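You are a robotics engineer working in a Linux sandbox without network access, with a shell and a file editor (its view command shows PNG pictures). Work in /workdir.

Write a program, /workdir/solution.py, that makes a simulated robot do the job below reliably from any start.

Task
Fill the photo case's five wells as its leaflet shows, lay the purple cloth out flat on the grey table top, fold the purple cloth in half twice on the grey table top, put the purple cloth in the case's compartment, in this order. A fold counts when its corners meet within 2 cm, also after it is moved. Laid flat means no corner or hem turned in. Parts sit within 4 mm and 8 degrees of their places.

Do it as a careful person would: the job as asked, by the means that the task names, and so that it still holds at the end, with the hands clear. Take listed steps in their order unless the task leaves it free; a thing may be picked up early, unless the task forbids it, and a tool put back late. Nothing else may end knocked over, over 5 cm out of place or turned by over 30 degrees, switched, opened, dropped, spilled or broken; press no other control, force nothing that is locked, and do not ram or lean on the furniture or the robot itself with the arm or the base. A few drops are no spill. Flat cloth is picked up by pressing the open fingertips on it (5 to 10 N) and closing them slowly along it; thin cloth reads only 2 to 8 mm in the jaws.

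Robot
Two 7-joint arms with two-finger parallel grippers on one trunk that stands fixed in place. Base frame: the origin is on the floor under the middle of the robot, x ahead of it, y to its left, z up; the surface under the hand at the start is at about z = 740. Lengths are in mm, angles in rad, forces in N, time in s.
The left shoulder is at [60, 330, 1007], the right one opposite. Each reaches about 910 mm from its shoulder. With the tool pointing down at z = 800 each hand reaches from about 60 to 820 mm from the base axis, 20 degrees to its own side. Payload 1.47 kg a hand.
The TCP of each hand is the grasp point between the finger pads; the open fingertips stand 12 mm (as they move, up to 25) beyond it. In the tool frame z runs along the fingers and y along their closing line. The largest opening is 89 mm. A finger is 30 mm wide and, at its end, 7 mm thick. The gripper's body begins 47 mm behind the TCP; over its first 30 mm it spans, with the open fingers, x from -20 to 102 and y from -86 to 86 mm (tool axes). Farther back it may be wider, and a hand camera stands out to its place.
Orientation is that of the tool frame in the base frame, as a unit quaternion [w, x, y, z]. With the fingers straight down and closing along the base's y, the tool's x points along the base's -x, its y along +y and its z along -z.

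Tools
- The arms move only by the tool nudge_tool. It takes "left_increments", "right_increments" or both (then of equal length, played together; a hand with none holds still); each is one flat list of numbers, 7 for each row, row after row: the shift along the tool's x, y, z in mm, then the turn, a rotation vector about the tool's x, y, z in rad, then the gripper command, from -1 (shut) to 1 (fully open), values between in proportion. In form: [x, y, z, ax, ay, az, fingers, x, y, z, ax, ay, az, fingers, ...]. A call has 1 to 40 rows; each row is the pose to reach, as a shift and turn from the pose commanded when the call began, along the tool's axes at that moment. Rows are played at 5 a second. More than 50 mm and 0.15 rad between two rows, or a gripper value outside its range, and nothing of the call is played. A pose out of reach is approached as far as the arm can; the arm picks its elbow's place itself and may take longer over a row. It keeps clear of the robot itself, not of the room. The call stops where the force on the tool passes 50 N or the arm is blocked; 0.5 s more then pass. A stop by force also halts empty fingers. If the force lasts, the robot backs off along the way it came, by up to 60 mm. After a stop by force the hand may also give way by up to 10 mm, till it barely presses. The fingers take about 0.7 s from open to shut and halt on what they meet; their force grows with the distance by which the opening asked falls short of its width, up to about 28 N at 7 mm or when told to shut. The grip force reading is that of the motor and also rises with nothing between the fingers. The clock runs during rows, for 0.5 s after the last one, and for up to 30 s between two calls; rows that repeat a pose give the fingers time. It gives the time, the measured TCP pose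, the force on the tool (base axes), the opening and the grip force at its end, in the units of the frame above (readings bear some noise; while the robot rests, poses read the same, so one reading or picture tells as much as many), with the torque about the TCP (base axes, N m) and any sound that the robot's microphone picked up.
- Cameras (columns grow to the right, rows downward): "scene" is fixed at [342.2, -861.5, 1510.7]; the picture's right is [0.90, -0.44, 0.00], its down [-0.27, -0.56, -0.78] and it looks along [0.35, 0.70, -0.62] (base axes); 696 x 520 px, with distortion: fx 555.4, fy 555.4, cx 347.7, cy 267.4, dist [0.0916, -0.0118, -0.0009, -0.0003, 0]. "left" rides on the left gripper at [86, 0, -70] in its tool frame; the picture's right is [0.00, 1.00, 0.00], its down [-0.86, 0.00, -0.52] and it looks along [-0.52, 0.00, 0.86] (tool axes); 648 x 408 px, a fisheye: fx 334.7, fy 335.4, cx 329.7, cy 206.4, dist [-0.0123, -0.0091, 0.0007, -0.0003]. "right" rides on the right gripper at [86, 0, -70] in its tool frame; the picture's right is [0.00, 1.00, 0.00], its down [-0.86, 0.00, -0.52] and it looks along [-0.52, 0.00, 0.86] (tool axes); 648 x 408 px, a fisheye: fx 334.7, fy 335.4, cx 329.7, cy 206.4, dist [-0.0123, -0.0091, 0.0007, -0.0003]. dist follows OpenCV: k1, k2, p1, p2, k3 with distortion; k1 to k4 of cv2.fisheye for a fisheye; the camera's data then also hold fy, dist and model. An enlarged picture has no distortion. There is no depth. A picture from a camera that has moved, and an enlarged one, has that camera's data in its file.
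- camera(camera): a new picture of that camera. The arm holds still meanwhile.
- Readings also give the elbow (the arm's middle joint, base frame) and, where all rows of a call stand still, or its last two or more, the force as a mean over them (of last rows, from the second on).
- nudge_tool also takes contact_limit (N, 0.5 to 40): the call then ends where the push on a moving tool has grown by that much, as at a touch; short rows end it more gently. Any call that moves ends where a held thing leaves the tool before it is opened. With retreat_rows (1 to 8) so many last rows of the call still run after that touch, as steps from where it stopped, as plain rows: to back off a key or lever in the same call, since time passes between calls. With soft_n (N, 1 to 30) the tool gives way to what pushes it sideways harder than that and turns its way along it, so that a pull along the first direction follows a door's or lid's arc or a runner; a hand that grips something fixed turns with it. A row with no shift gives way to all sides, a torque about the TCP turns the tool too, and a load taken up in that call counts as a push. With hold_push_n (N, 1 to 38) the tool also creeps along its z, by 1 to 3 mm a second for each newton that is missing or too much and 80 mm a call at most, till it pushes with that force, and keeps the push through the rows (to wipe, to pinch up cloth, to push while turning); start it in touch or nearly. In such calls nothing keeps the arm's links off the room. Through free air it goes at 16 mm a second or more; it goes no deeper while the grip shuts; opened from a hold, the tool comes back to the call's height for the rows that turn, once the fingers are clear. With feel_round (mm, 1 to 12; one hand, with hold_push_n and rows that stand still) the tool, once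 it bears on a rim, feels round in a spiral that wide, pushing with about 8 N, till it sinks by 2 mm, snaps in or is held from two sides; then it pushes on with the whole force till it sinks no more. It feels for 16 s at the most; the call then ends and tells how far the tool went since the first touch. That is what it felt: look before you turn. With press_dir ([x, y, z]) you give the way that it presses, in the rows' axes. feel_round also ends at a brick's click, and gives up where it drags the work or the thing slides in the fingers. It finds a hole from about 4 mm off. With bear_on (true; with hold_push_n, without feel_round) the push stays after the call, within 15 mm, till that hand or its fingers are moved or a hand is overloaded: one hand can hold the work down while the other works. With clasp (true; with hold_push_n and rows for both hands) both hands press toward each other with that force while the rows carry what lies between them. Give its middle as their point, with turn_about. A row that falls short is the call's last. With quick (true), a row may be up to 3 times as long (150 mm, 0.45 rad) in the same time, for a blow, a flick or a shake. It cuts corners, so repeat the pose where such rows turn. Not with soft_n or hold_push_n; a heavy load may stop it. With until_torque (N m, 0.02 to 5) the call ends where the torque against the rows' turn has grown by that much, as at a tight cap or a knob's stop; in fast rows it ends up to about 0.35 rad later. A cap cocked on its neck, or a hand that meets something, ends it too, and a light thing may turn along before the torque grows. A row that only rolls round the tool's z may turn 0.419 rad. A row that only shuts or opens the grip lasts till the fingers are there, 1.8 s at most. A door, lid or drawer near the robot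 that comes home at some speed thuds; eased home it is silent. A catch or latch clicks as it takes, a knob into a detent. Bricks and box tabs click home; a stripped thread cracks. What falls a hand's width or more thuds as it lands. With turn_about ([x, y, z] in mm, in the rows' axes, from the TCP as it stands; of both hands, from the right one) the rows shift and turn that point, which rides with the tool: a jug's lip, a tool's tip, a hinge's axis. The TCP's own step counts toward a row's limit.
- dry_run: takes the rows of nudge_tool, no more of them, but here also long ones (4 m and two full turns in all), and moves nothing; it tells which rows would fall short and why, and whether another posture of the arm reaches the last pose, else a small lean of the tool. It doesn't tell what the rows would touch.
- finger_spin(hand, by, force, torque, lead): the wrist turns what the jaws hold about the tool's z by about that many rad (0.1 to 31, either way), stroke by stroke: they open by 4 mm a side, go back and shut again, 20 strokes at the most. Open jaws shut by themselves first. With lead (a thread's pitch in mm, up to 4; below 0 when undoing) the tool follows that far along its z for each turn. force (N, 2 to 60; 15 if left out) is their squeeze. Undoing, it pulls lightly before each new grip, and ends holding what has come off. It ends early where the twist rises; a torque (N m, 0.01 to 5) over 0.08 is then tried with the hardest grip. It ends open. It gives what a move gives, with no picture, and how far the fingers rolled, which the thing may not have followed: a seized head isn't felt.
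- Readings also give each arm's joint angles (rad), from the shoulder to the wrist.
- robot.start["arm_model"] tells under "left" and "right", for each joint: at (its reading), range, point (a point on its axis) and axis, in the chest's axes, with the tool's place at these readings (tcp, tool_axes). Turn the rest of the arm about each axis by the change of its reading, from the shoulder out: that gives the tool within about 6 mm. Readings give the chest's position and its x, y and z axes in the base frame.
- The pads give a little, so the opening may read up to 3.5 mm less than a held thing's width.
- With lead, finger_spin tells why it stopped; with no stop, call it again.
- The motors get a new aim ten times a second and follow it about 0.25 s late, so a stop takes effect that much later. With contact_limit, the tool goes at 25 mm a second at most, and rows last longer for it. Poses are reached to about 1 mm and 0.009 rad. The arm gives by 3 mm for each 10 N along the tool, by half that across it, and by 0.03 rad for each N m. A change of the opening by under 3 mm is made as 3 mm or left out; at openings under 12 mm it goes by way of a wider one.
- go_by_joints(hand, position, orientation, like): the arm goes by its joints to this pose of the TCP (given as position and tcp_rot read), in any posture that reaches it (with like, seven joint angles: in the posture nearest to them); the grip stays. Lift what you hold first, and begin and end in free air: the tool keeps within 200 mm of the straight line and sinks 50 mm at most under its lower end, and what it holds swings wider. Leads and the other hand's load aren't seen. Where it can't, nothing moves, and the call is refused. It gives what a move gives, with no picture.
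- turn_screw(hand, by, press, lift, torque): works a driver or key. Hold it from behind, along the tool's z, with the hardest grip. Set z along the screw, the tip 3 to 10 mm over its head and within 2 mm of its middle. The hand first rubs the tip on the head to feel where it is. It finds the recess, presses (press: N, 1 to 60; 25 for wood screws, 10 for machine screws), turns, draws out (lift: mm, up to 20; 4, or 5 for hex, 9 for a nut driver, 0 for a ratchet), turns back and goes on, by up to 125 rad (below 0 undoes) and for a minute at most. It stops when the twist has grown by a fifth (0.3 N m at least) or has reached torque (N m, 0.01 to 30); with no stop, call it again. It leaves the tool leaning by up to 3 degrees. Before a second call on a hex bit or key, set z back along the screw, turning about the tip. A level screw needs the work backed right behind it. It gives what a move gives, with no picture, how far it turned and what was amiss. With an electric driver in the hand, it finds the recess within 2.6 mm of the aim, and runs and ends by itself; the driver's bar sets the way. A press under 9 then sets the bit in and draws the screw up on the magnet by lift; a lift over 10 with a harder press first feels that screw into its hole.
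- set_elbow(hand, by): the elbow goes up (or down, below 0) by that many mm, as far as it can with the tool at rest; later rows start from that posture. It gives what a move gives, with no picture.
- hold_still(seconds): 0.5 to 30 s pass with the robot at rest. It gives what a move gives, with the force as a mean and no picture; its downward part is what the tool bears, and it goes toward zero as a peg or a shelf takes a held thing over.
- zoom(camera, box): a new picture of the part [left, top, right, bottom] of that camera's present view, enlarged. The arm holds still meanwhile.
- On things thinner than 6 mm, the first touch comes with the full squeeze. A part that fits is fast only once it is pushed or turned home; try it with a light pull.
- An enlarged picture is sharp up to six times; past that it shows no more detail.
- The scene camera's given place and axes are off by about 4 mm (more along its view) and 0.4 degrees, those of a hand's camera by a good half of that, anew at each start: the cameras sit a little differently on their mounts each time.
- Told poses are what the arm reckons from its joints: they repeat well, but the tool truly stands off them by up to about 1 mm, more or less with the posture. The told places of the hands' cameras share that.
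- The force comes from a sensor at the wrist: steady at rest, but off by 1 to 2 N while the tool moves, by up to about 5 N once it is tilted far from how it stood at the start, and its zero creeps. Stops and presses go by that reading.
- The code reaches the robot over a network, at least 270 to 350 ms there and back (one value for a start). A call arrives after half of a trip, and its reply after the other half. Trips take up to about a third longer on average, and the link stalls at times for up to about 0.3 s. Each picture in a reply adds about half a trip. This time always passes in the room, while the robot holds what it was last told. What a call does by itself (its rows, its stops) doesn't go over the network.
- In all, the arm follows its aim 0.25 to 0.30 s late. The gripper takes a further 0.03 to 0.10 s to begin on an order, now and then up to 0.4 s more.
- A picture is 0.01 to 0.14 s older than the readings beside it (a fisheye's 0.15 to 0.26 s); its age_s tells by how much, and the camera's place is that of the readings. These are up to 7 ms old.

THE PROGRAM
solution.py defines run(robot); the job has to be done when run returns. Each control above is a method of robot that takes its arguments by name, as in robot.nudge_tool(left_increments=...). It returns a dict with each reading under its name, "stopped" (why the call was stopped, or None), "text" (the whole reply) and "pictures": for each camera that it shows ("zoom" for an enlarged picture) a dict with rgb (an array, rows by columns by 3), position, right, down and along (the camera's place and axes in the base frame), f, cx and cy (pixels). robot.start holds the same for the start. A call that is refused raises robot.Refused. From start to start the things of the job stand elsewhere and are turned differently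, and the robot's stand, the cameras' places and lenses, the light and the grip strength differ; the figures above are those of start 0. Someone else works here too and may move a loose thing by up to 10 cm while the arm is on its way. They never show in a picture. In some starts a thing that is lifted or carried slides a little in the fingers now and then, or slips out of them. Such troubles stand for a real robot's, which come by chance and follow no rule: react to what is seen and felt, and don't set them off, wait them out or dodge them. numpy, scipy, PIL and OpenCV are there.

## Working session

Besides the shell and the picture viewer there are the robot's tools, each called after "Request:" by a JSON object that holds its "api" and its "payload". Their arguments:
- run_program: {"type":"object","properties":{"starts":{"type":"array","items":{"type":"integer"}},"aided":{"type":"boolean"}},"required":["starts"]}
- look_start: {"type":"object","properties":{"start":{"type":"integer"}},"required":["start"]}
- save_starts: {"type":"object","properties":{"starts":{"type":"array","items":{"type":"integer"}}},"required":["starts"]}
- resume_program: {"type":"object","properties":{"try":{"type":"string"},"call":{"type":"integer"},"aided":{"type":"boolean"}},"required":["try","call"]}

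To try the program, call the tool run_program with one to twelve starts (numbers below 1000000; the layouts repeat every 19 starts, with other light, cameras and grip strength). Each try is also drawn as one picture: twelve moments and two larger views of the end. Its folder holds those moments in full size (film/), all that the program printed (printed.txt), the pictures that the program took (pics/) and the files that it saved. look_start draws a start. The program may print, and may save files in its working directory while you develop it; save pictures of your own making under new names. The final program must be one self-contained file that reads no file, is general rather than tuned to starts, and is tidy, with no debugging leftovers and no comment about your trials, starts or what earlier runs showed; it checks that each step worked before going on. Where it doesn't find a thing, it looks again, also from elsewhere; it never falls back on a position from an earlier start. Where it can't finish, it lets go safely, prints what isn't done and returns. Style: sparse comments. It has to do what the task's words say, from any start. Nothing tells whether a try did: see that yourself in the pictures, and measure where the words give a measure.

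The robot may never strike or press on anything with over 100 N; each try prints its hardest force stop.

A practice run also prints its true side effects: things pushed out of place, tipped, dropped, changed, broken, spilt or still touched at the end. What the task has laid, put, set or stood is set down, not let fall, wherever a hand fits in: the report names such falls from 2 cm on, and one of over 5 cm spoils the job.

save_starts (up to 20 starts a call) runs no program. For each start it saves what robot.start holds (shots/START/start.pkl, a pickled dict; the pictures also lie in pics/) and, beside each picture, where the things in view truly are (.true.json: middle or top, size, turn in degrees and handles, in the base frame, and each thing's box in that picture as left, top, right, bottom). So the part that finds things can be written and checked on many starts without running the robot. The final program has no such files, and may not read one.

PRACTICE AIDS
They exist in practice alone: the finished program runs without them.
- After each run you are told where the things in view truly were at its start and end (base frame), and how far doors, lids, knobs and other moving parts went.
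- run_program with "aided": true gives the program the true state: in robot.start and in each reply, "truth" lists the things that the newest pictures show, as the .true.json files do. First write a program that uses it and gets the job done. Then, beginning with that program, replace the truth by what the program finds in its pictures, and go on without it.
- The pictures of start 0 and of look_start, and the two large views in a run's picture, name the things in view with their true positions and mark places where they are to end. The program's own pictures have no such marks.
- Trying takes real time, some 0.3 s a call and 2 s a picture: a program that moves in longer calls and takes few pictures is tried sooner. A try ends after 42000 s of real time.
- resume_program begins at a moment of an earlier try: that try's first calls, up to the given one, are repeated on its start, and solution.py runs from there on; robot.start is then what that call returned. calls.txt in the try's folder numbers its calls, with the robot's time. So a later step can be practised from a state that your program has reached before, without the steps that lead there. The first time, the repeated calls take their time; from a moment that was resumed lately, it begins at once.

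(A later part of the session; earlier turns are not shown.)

```bash
cd /workdir && cat src/clothsee.py src/clothplan.py; cat build.py ed.py
```

```text
# ---------------------------------------------------------------- seeing the cloth

CLOTH_SIDE = 340.0


def fit_line(points):
    middle = points.mean(0)
    return middle, np.linalg.svd(points - middle, full_matrices=False)[2][0]


def crossing(first, second):
    steps = np.linalg.lstsq(np.array([first[1], -second[1]]).T, second[0] - first[0], rcond=None)[0]
    return first[0] + steps[0] * first[1]


class Tip:
    """A bend in the cloth's outline, outward or as a notch; `flaw` is near 0 for a crisp corner."""

    def __init__(self, outline, index, notch):
        self.index, self.notch = index, notch
        around = np.take(outline, np.arange(index - 35, index + 36), axis=0, mode="wrap")
        lines = fit_line(around[:26]), fit_line(around[-26:])
        self.sides = [line[1] * np.sign(line[1] @ (line[0] - outline[index])) for line in lines]
        self.angle = angle_between(*self.sides)
        self.xy = around[27 + np.argmin(around[27:44] @ sum(self.sides))]
        self.inside = around[35] + 22 * unit(around.mean(0) - around[35])
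        self.blunt = min(norm(crossing(*lines) - self.xy), 40.0)
        self.corner = crossing(*lines) if self.blunt < 12 else self.xy
        self.flaw = min(max(self.blunt - 4, 0) / 10 + max(abs(self.angle - 90) - 6, 0) / 15 + 4 * notch, 4)


class Silhouette:
    """The cloth as seen from above, on the plane at height z; its outline runs counter-clockwise in 2 mm steps."""

    def __init__(self, view, middle, z):
        grid = lattice(middle - 340, middle + 340, 1)
        self.view, self.low, self.z = view, grid[0, 0], z
        purple = np.uint8(likeness(view.tone(at(grid, z)), "sheen") > 0.7)
        self.mask = np.uint8(ndimage.binary_fill_holes(largest_blob(cv2.morphologyEx(purple, cv2.MORPH_CLOSE, disc(3)))))
        self.share = self.mask.sum() / CLOTH_SIDE ** 2
        if self.share < 0.03:
            return
        self.centre = grid[self.mask > 0].mean(0)
        self.depths = cv2.distanceTransform(self.mask, cv2.DIST_L2, 5) - cv2.distanceTransform(1 - self.mask, cv2.DIST_L2, 5)
        contour = max(cv2.findContours(self.mask, cv2.RETR_EXTERNAL, cv2.CHAIN_APPROX_NONE)[0], key=len)
        contour = ndimage.gaussian_filter1d(contour[:, 0] + self.low, 1.0, axis=0, mode="wrap")
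        length = np.r_[0, np.cumsum(np.linalg.norm(np.diff(contour, axis=0), axis=1))]
        self.outline = np.stack([np.interp(np.arange(length[-1], 0, -2.0), length, column) for column in contour.T], -1)
        bend = self.bends(20)
        self.tips = [Tip(self.outline, i, sign < 0) for sign in (1, -1)
                     for i in np.flatnonzero((sign * bend == ndimage.maximum_filter1d(sign * bend, 41, mode="wrap")) & (sign * bend > 35))]

    def bends(self, steps):
        """The degrees by which the outline turns left at each of its points, between chords of that many steps."""
        back, ahead = self.outline - np.roll(self.outline, steps, 0), np.roll(self.outline, -steps, 0) - self.outline
        return np.degrees(np.arctan2(dot(left_of(back.T).T, ahead), dot(back, ahead)))

    def between(self, first, second):
        return np.arange(first.index, first.index + (second.index - first.index) % len(self.outline)) % len(self.outline)

    def roughness(self, xy):
        """How much the shading varies on the cloth round that point: near 0 on a smooth sheet, 1 or more on a bunch."""
        grid = lattice(xy - 28, xy + 28, 1)
        slope = ndimage.gaussian_gradient_magnitude(np.nan_to_num(self.view.tone(at(grid, self.z))[..., 2]), 1.2)
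        inside = self.depth(grid) > 5
        return 4 * ramp(slope[inside], 0.008, 0.048).sum() / (inside.sum() + 1)

    def depth(self, points):
        """How far inside the outline the points lie."""
        column, row = np.moveaxis(np.clip(np.round(np.asarray(points)[..., :2] - self.low).astype(int), 0, 679), -1, 0)
        return self.depths[row, column]

    def bulge(self, first, second):
        """How far the outline strays from the straight line on its way from one tip to the other."""
        arc = self.outline[self.between(first, second)]
        return np.abs((first.corner - arc) @ left_of(unit(second.corner - first.corner))).max()

    @cached_property
    def edges(self):
        """Start and end of the four straight sides that fit the outline, counter-clockwise."""
        corners = cv2.boxPoints(cv2.minAreaRect(np.float32(self.outline))).astype(float)
        for _ in range(2):
            marks = np.linspace(corners, np.roll(corners, -1, 0), 31, axis=1)[:, 3:-3]
            lines = [fit_line(side) for side in self.outline[np.linalg.norm(marks[:, :, None] - self.outline, axis=3).argmin(2)]]
            corners = np.array([crossing(lines[k - 1], lines[k]) for k in range(4)])
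        return np.stack([corners, np.roll(corners, -1, 0)], 1)

    def overhangs(self):
        """The ways from the corners of the fitted sides to the outline's own tips."""
        corners = self.edges[:, :1]
        ways = self.outline - corners
        weights = np.exp(dot(ways, unit(corners - self.centre)) / 1.5)[..., None]
        return (weights * ways).sum(1) / weights.sum(1)

    def curls(self, other):
        """Each corner with the height of its tip, from the parallax against a picture from elsewhere."""
        corners = self.edges[:, 0]
        same = np.linalg.norm(corners[:, None] - other.edges[:, 0], axis=2).argmin(1)
        parallax = np.subtract(*[(corners - view.origin[:2]) / (view.origin[2] - self.z) for view in (other.view, self.view)])
        return list(zip(corners, dot(other.overhangs()[same] - self.overhangs(), parallax) / np.maximum(dot(parallax, parallax), 0.1)))

    def is_oblong(self, short, long, waves, blunt):
        """Whether the sides' lengths lie in these ranges, with the outline and the corners that near to them."""
        lengths = np.sort([length_of(edge) for edge in self.edges])
        depths = self.depth(np.linspace(self.edges[:, 0], self.edges[:, 1], 31))
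        say("  oblong", lengths, np.abs(depths[4:-4]).max(), depths.max(), depths.min())
        return (short[0] < lengths[0] and lengths[1] < short[1] and long[0] < lengths[2] and lengths[3] < long[1]
                and max(depths.max(), -depths[4:-4].min()) < waves and depths.min() > -blunt)

    def is_tucked(self):
        """Whether the top layer ends well short of a corner, and shades the layer below."""
        for corner, after, before in zip(self.edges[:, 0], self.edges[:, 1], np.roll(self.edges[:, 0], 1, 0)):
            inward = unit(unit(after - corner) + unit(before - corner))
            band = corner + np.arange(12, 36, 0.5)[:, None, None] * inward + np.linspace(-2, 2, 5)[:, None] * left_of(inward)
            shade = self.view.tone(at(band, self.z))[..., 2].mean(1)
            steps = np.nan_to_num(shade[6:] - shade[:-6]) * (self.depth(band[:-6, 2]) > 2)
            say("  step", steps.max() * 100)
            if steps.max() > 0.14:
                return True
        return False

    def inside(self, edge, inset, share=0.5):
        """The point that far in from an edge, at that share of its length."""
        along, foot = unit(edge[1] - edge[0]), edge[0] + share * (edge[1] - edge[0])
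        return foot + (inset - self.depth(foot + np.outer(range(-25, 26, 5), along)).mean()) * left_of(along)

    def edge_facing(self, ahead):
        return min(self.edges, key=lambda edge: abs(wrap(facing(edge) - ahead)))

    def matches(self, view, xy):
        """Whether the picture still shows this outline round that point."""
        grid = lattice(xy[:2] - 130, xy[:2] + 130, 3)
        tones, depth = np.array([view.tone(at(grid, self.z + rise)) for rise in (0, 12)]), self.depth(grid)
        telling = np.isfinite(tones[..., 0]).all(0) & (np.abs(depth) > 8) & (np.abs(depth) < 22)
        wrong = ((likeness(tones, "sheen") > 0.7) != (depth > 0)).all(0) & telling
        say("  match", wrong.sum(), telling.sum())
        return wrong.sum() <= 0.1 * telling.sum()


def clings(view, hand):
    """Whether cloth hides a good part of a finger pad."""
    pads = [hand.pos + skin([block + [[2], [-2]]], 4) @ hand.rot.T for block in finger_blocks(hand.width)[::4]]
    return any((likeness(view.tone(pad), "purple") > 0.7).mean() > 0.3 for pad in pads)


def length_of(edge):
    return norm(edge[1] - edge[0])


def facing(edge):
    return bearing(edge[1] - edge[0]) - 90


# ---------------------------------------------------------------- planning the cloth's ways

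LEANS = np.array([(0, 90), *product((10, 20, 32, 45, 58), range(0, 360, 30))])
LEAN_AXES = np.array([turn(at(heading(way), 0), angle) @ tool_axes(0) for angle, way in LEANS])
BOTH_TIPS_LEVEL = (LEANS[:, 1] % 180 == 90) & (LEANS[:, 0] < 40)
HOVER = 70.0


def excess(value, scale):
    return (np.maximum(value, 0) / scale) ** 2


def pitch_of(rot, yaw):
    """The hand's lean within the plane of what it pinches; a change of it wrings the cloth."""
    return np.degrees(np.arcsin(rot[..., :2, 2] @ heading(yaw)))


class Grasp:
    """One pinch, or two side by side, by which the cloth is drawn along the heading `ahead`."""

    def __init__(self, ahead, opening, hands, spots, flips, slant=0):
        self.ahead, self.opening, self.hands, self.flips = ahead, opening, hands, flips
        self.start = [(tip, closing + flip, slant * np.sign(flip)) for (tip, closing), flip in zip(spots, flips)]
        tips = np.array([tip[:2] for tip, _ in spots])
        self.middle, self.span = tips.mean(0), norm(tips[0] - tips[-1])
        self.sides = tuple(np.sign((tips - self.middle) @ heading(ahead + 90)))
        self.staggers, self.pitch_play = [], 20.0

    def frame(self, middle, ahead, height, span=0, slant=0):
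        """Each hand's fingertip point, yaw and roll; with a slant the wrist leads and the fingertips trail."""
        return [(at(middle + side * span / 2 * heading(ahead + 90), TABLE_Z + height), ahead + flip, slant * np.sign(flip))
                for side, flip in zip(self.sides, self.flips)]


class Sheet:
    """Cloth that hangs by `hang` from pinches `span` apart and is laid by drawing it over the table, or up over a free edge of `table`."""

    def __init__(self, span, hang, run_up, end_height, slant=0, table=None, tug=0):
        self.span, self.hang, self.end_height, self.slant, self.table = span, hang, end_height, slant, table
        self.tug, self.run, self.top, self.width = tug, hang + run_up + tug, hang + 18, max(span + 42, 170)
        self.margins = {0: 32, 270: 32}

    def scraped(self, goal):
        return self.table is not None and goal in self.margins

    def lead_in(self, ends, goal):
        """How far behind those ends the cloth is let down."""
        if self.scraped(goal):
            return (ends - self.table.centre) @ heading(goal) + self.table.half @ np.abs(heading(goal)) + self.margins[goal]
        return np.full(ends.shape[:-1], self.run)

    def carry(self, grasp, middle, ahead, end, goal, span):
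        swing, last = wrap(goal - ahead), end - (self.lead_in(end, goal) - 100 * self.scraped(goal)) * heading(goal)
        steps = np.linspace(0, 1, int(abs(swing) / 25) + 2)[1:]
        return [grasp.frame(middle + s * (last - middle), ahead + s * swing, self.top, span) for s in steps]

    def lay(self, grasp, end, goal):
        """The table's edge, or else a shallow glide, sweeps the lower hem backward instead of tucking it under."""
        if self.scraped(goal):
            first = [(self.lead_in(end, goal), height, 4, 0) for height in (self.top, self.hang - 110)]
        else:
            first = [(self.run - 8, self.hang + 8, 4, 0), (self.hang - 15 + self.tug, self.hang - 18, 4, 0.3)]
        return [grasp.frame(end - back * heading(goal), goal, height, self.span - slack, share * self.slant)
                for back, height, slack, share in (*first, (36 + 0.3 * self.tug, 36, 1, 1), (0, self.end_height, 0, 1))]


class Planner:
    def __init__(self, robot, room):
        self.robot, self.room = robot, room
        self.resting = {hand: Posture(hand, hand.rest()[0], tool_axes(180)).balls for hand in robot.hands}

    def grasps(self, ahead, opening, spots, slant=0):
        """Every way to give the spots (place, closing direction) to the hands."""
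        spots = [(at(xy, self.room.ground(xy) + (7.5 if slant else 0)), closing) for xy, closing in spots]
        if max(self.room.table.gap(tip) for tip, _ in spots) > -8:
            return []
        return [Grasp(ahead, opening, hands, spots, flips, slant) for hands in permutations(self.robot.hands, len(spots))
                for flips in product((90, -90), repeat=len(spots))]

    def leans(self, hand, tip, yaw, roll, opening, before, pitch, play):
        """The cheapest postures that put the fingertips there and follow on from the one before, near that pitch if one is given."""
        rots = turn(UP, yaw) @ turn([1, 0, 0], roll) @ LEAN_AXES
        positions = tip + 14 * np.abs(rots[:, 2:, 0]) * UP - tip_length(opening) * rots[..., 2]
        stack = Posture(hand, positions, rots)
        good, costs = stack.ease > 0, excess(LEANS[:, 0], 65) + excess(0.15 - stack.ease, 0.4)
        if tip[2] < TABLE_Z + 30:
            good &= hand.reaches(positions + HOVER * UP, rots) & (BOTH_TIPS_LEVEL | bool(before and roll))
            if roll and not before:
                good &= hand.reaches(positions - (HOVER + 15) * rots[..., 2], rots)
            costs += LEANS[:, 0] / 40
        if pitch is not None:
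            costs += ((pitch_of(rots, yaw) - pitch) / play) ** 2
        if before:
            good &= np.abs(stack.roll - before.roll) < 2.2
            costs += 2 * (1 - rots[..., 2] @ before.rot[:, 2])
        for k in sorted(np.flatnonzero(good), key=costs.__getitem__)[:24]:
            widths = (opening,) if before or roll else (opening, opening / 2, 0)
            if all(self.room.clearance(hand, positions[k] + 6 * UP, rots[k], width) > 4 for width in widths):
                yield costs[k], Posture(hand, positions[k], rots[k])

    def crossed(self, grasp, frame):
        first, second = (tip[:2] for tip, *_ in frame)
        return unit(first - second) @ left_of(unit(first + second)) * np.sign(grasp.hands[0].shoulder[1]) < -0.6

    def apart(self, grasp, pair, starting):
        """Whether the arms stay clear of each other in those postures and, near the table, on the way up from them."""
        if len(pair) == 1:
            return all(ball_gap(pair[0][1].balls, balls) > 30 for hand, balls in self.resting.items() if hand not in grasp.hands)
        for rises in [(0, 0), (HOVER, HOVER)][:1 + (pair[0][1].position[2] < TABLE_Z + 60)] + grasp.staggers * starting:
            arms = [Posture(hand, posture.position + rise * UP, posture.rot).balls for hand, (_, posture), rise in zip(grasp.hands, pair, rises)]
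            if ball_gap(*arms) < 4:
                return False
        return True

    def steer(self, grasp, frames, holding=False, pitches=None):
        """The cost of passing the frames and each hand's poses on the way, or None."""
        total, route = 0.0, {hand: [] for hand in grasp.hands}
        postures = [Posture(hand, hand.pos, hand.rot) if holding else None for hand in grasp.hands]
        kept = pitches or [pitch_of(hand.rot, hand.yaw()) if holding else None for hand in grasp.hands]
        for frame in frames:
            if len(frame) == 2 and self.crossed(grasp, frame):
                return None
            for breadth in (1, 16):
                choices = [list(islice(self.leans(hand, *aim, 10 if aim[2] else 30 if before else grasp.opening, before, pitch, grasp.pitch_play), breadth))
                           for hand, aim, before, pitch in zip(grasp.hands, frame, postures, kept)]
                ranked = sorted(product(*choices), key=lambda pair: sum(cost for cost, _ in pair))
                best = next((pair for pair in ranked if self.apart(grasp, pair, frame is grasp.start)), None)
                if best:
                    break
            else:
                return None
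            total, postures = total + sum(cost for cost, _ in best), [posture for _, posture in best]
            for hand, posture in zip(grasp.hands, postures):
                route[hand].append((posture.position, posture.rot, None))
        needed = [[pitch_of(pose[1], aim[1]) for pose, aim in zip(poses, aims)] for poses, aims in zip(route.values(), zip(*frames))]
        if kept[0] is None and np.ptp(needed, axis=1).max() > 3:
            return self.steer(grasp, frames, pitches=[max(values, key=abs) * 0.9 for values in needed])
        return total, route

    def sites(self, sheet, grasp, lure):
        """For each heading, the best places for the pinches to end: (cost, middle, heading)."""
        room, found = self.room, []
        grid = lattice((230, -250), (860, 480), 5)[:, ::3].reshape(-1, 2)
        for goal in range(0, 360, 15):
            ahead, across = heading(goal), heading(goal + 90)
            if sum(side * across @ unit(hand.shoulder[:2]) for hand, side in zip(grasp.hands, grasp.sides)) < -0.8:
                continue
            lying, swept = (Box((16 - back) / 2 * ahead, goal, back + 16, sheet.width)
                            for back in (sheet.hang + 16, sheet.run))
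            ends = grid[room.table.gap(grid[:, None] + lying.corners()).max(1) < 12]
            spare = [np.min([thing.gap(ends[:, None] + box.outline(4)).min(1) for thing in room.furniture()]
                            + [box.gap(np.vstack([room.case.corners(), room.case.centre]) - ends[:, None]).min(1)], axis=0) for box in (lying, swept)]
            costs = (excess(room.table.gap(ends[:, None] + lying.corners()).max(1) + 22, 18)
                     + excess(32 - spare[0], 22) + excess(8 - spare[0], 4) + excess(15 - spare[1], 30)
                     + lure(ends + lying.centre, goal))
            lead_in = sheet.lead_in(ends, goal)
            starts, near = ends - lead_in[:, None] * ahead, 170 if sheet.scraped(goal) else 255
            costs += excess(lead_in - 32 - sheet.run, 100) if sheet.scraped(goal) else excess(room.table.gap(starts) + 20, 70)
            for hand, side in zip(grasp.hands, grasp.sides):
                for middles, low, high, scale in ((ends, 255, 680, 70), (starts, near, 700 - 0.3 * sheet.top, 140)):
                    distance = np.linalg.norm(middles + side * sheet.span / 2 * across - hand.shoulder[:2], axis=1)
                    costs += excess(distance - high, scale) + excess(low - distance, 40)
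            for _ in range(2 if len(ends) else 0):
                best = costs.argmin()
                found.append((costs[best], ends[best], goal))
                costs[np.linalg.norm(ends - ends[best], axis=1) < 45] = np.inf
        return [site for site in found if site[0] < 40]

    def best_way(self, grasps, sheet, lure, frames, holding=False, fit=None, outlook=None):
        """Of the grasps (cost, grasp) and all sites, the cheapest that the arms can do: (grasp, end, heading, route)."""
        sites, ranked = {}, []
        for cost, grasp in grasps:
            first = (0,) if holding else self.steer(grasp, [grasp.start])
            if first:
                key = frozenset(zip(grasp.hands, grasp.sides))
                if key not in sites:
                    sites[key] = self.sites(sheet, grasp, lure)
                for price, end, goal in sites[key]:
                    price += excess(abs(wrap(goal - grasp.ahead)), 90) + (outlook(grasp, goal) if outlook else 0)
                    ranked.append((cost + first[0] + price, grasp, end, goal))
        best, solved = (np.inf, None), 0
        for cost, grasp, end, goal in sorted(ranked, key=lambda way: way[0])[:200]:
            if cost > best[0] or solved > 14:
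                break
            steered = (fit is None or fit(*end, goal)) and self.steer(grasp, frames(grasp, end, goal), holding)
            if steered:
                best, solved = min(best, (cost + steered[0], (grasp, end, goal, steered[1])), key=lambda way: way[0]), solved + 1
        if best[1]:  # dev
            say("  way", best[0], [(h.side[0], t.round().tolist()[:2], round(y)) for h, (t, y, _) in zip(best[1][0].hands, best[1][0].start)], round(best[1][0].ahead), "->", best[1][1], best[1][2], [[round(pitch_of(p[1], bearing(p[1][:, 1]) - 90)) for p in r] for r in best[1][3].values()])
        return best[1]
"""build.py [dev]: dev = thin loader of a frozen copy with logging; else the final file"""
import sys,re,time
src=''.join(open(f'/workdir/src/{f}.py').read() for f in open('/workdir/src/ORDER').read().split())
if sys.argv[1:]:
    spy=open('/workdir/dev.py').read(); spy=spy[spy.index('class Spy'):]
    out=src+'\nimport sys,time,pickle,os,json\n'+spy
    for f in sys.argv[2:]: out+=open(f).read()
else:
    lines=[l for l in src.split('\n') if not re.match(r'\s*(say\(|Spy\.me)',l) and not l.endswith('# dev')]
    out='\n'.join(lines)
compile(out,'solution.py','exec'); open('/workdir/solution.py','w').write(out); print(len(out.split('\n')),'lines')
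def sub(f,a,b,n=1):
    f=f if '/' in f else f'/workdir/src/{f}.py'
    s=open(f).read(); assert a in s,(f,a); open(f,'w').write(s.replace(a,b) if n==0 else s.replace(a,b,n))
def cut(f,a,b,new):
    """replace from a up to (not including) b; b None = end"""
    f=f if '/' in f else f'/workdir/src/{f}.py'
    s=open(f).read(); i=s.index(a); j=len(s) if b is None else s.index(b,i+1); open(f,'w').write(s[:i]+new+s[j:])
```

```bash
cd /workdir; ls runs | tail -8; cat v/roles.py | head -60; ls runs/074* runs/073*
```

```text
072_start390
072_start393
072_start395
072_start396
072_start397
072_start398
073_start398
074_start221
import glob,re,ast
import numpy as np
H=lambda a:np.array([np.cos(np.radians(a)),np.sin(np.radians(a))])
rows=[]
for f in sorted(glob.glob('runs/0[6-7]*_start*/log.txt')):
    if int(f[5:8])<65: continue
    L=open(f).read().split('\n'); true=None; cur=None; ph=None; way=None; curls=None
    for i,l in enumerate(L):
        if l.startswith('   true'):
            true=np.array(ast.literal_eval(l[8:l.index(']]')+2]),float)
            if L[i-1].startswith('survey') and cur is not None:
                share=float(L[i-1].split('] ')[1].split()[0])
                if ph=='f1' and 45<share<56 and 'strip' not in cur: cur['strip']=true
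                if ph in('f2','stow') and share<30 and 'front' in cur: cur.setdefault('packs',[]).append(true)
        if l.startswith('  curls'):
            s=re.sub(r'np\.float64\(([^)]*)\)',r'\1',l[8:]); c=ast.literal_eval(s[:s.index(')]')+2]); F=np.array([xy for xy,_ in c])
            idx=[np.linalg.norm(F-t[:2],axis=1).argmin() for t in true]; curls=([c[k][1] for k in idx],true[:,2]-741)
        if l.startswith('PHASE'):
            ph={'PHASE fold the cloth':'f1','PHASE fold the cloth again':'f2','PHASE put the cloth in the compartment':'stow'}.get(l.strip())
            if ph=='f1' and curls: cur=dict(run=f[5:-8],flat=true,curls=curls); rows.append(cur)
            if ph is None: cur=None
        m=re.match(r'  way \S+ \[.*\] (-?\d+) -> \[.*?\] (\d+)',l)
        if m and cur is not None:
            a=float(m.group(1))
            if ph=='f1': cur['top']=(true[:,:2]-true[:,:2].mean(0))@H(a)<0; cur['goal']=m.group(2)
            if ph=='f2': cur['front']=(true[:,:2]-true[:,:2].mean(0))@H(a)>0
out=[]
for c in rows:
    if 'strip' not in c: continue
    S=c['strip']
    for k in range(4):
        partner=np.argsort(np.linalg.norm(S[:,:2]-S[k,:2],axis=1))[1]; mid=S[:,:2].mean(0)
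        role=('T' if c['top'][k] else 'B')+(('f' if c['front'][k] else 'b') if 'front' in c else '?')
        P=c.get('packs',[]); offs=[round(np.linalg.norm(p[k,:2]-np.median(np.delete(p,k,0)[:,:2],0))) for p in P[:1]+P[-1:]]
        out.append((c['curls'][0][k],c['curls'][1][k],c['run'],k,role,round(np.linalg.norm(S[k,:2]-S[partner,:2])),round(np.linalg.norm(S[k,:2]-mid)-np.linalg.norm(S[partner,:2]-mid)),offs))
print('stereo truez run corner role stripgap outward packetoffs')
for name,test in (('ARCH',lambda r:r[0]-r[1]>3.5 and r[0]>4),('UP',lambda r:r[1]>=7),('other bad',lambda r:not(r[0]-r[1]>3.5 and r[0]>4) and r[1]<7 and (r[7] and r[7][-1]>12 or r[6]<-12))):
    print(name)
    for r in sorted(filter(test,out),key=lambda r:r[4]): print('  %5.1f %3d'%r[:2],*r[2:])
print(len(out)//4)
runs/073_start398:
calls.txt
film
film.png
log.txt
pics
pk
printed.txt
solution.py

runs/074_start221:
calls.txt
film
film.png
log.txt
pics
pk
printed.txt
solution.py
```

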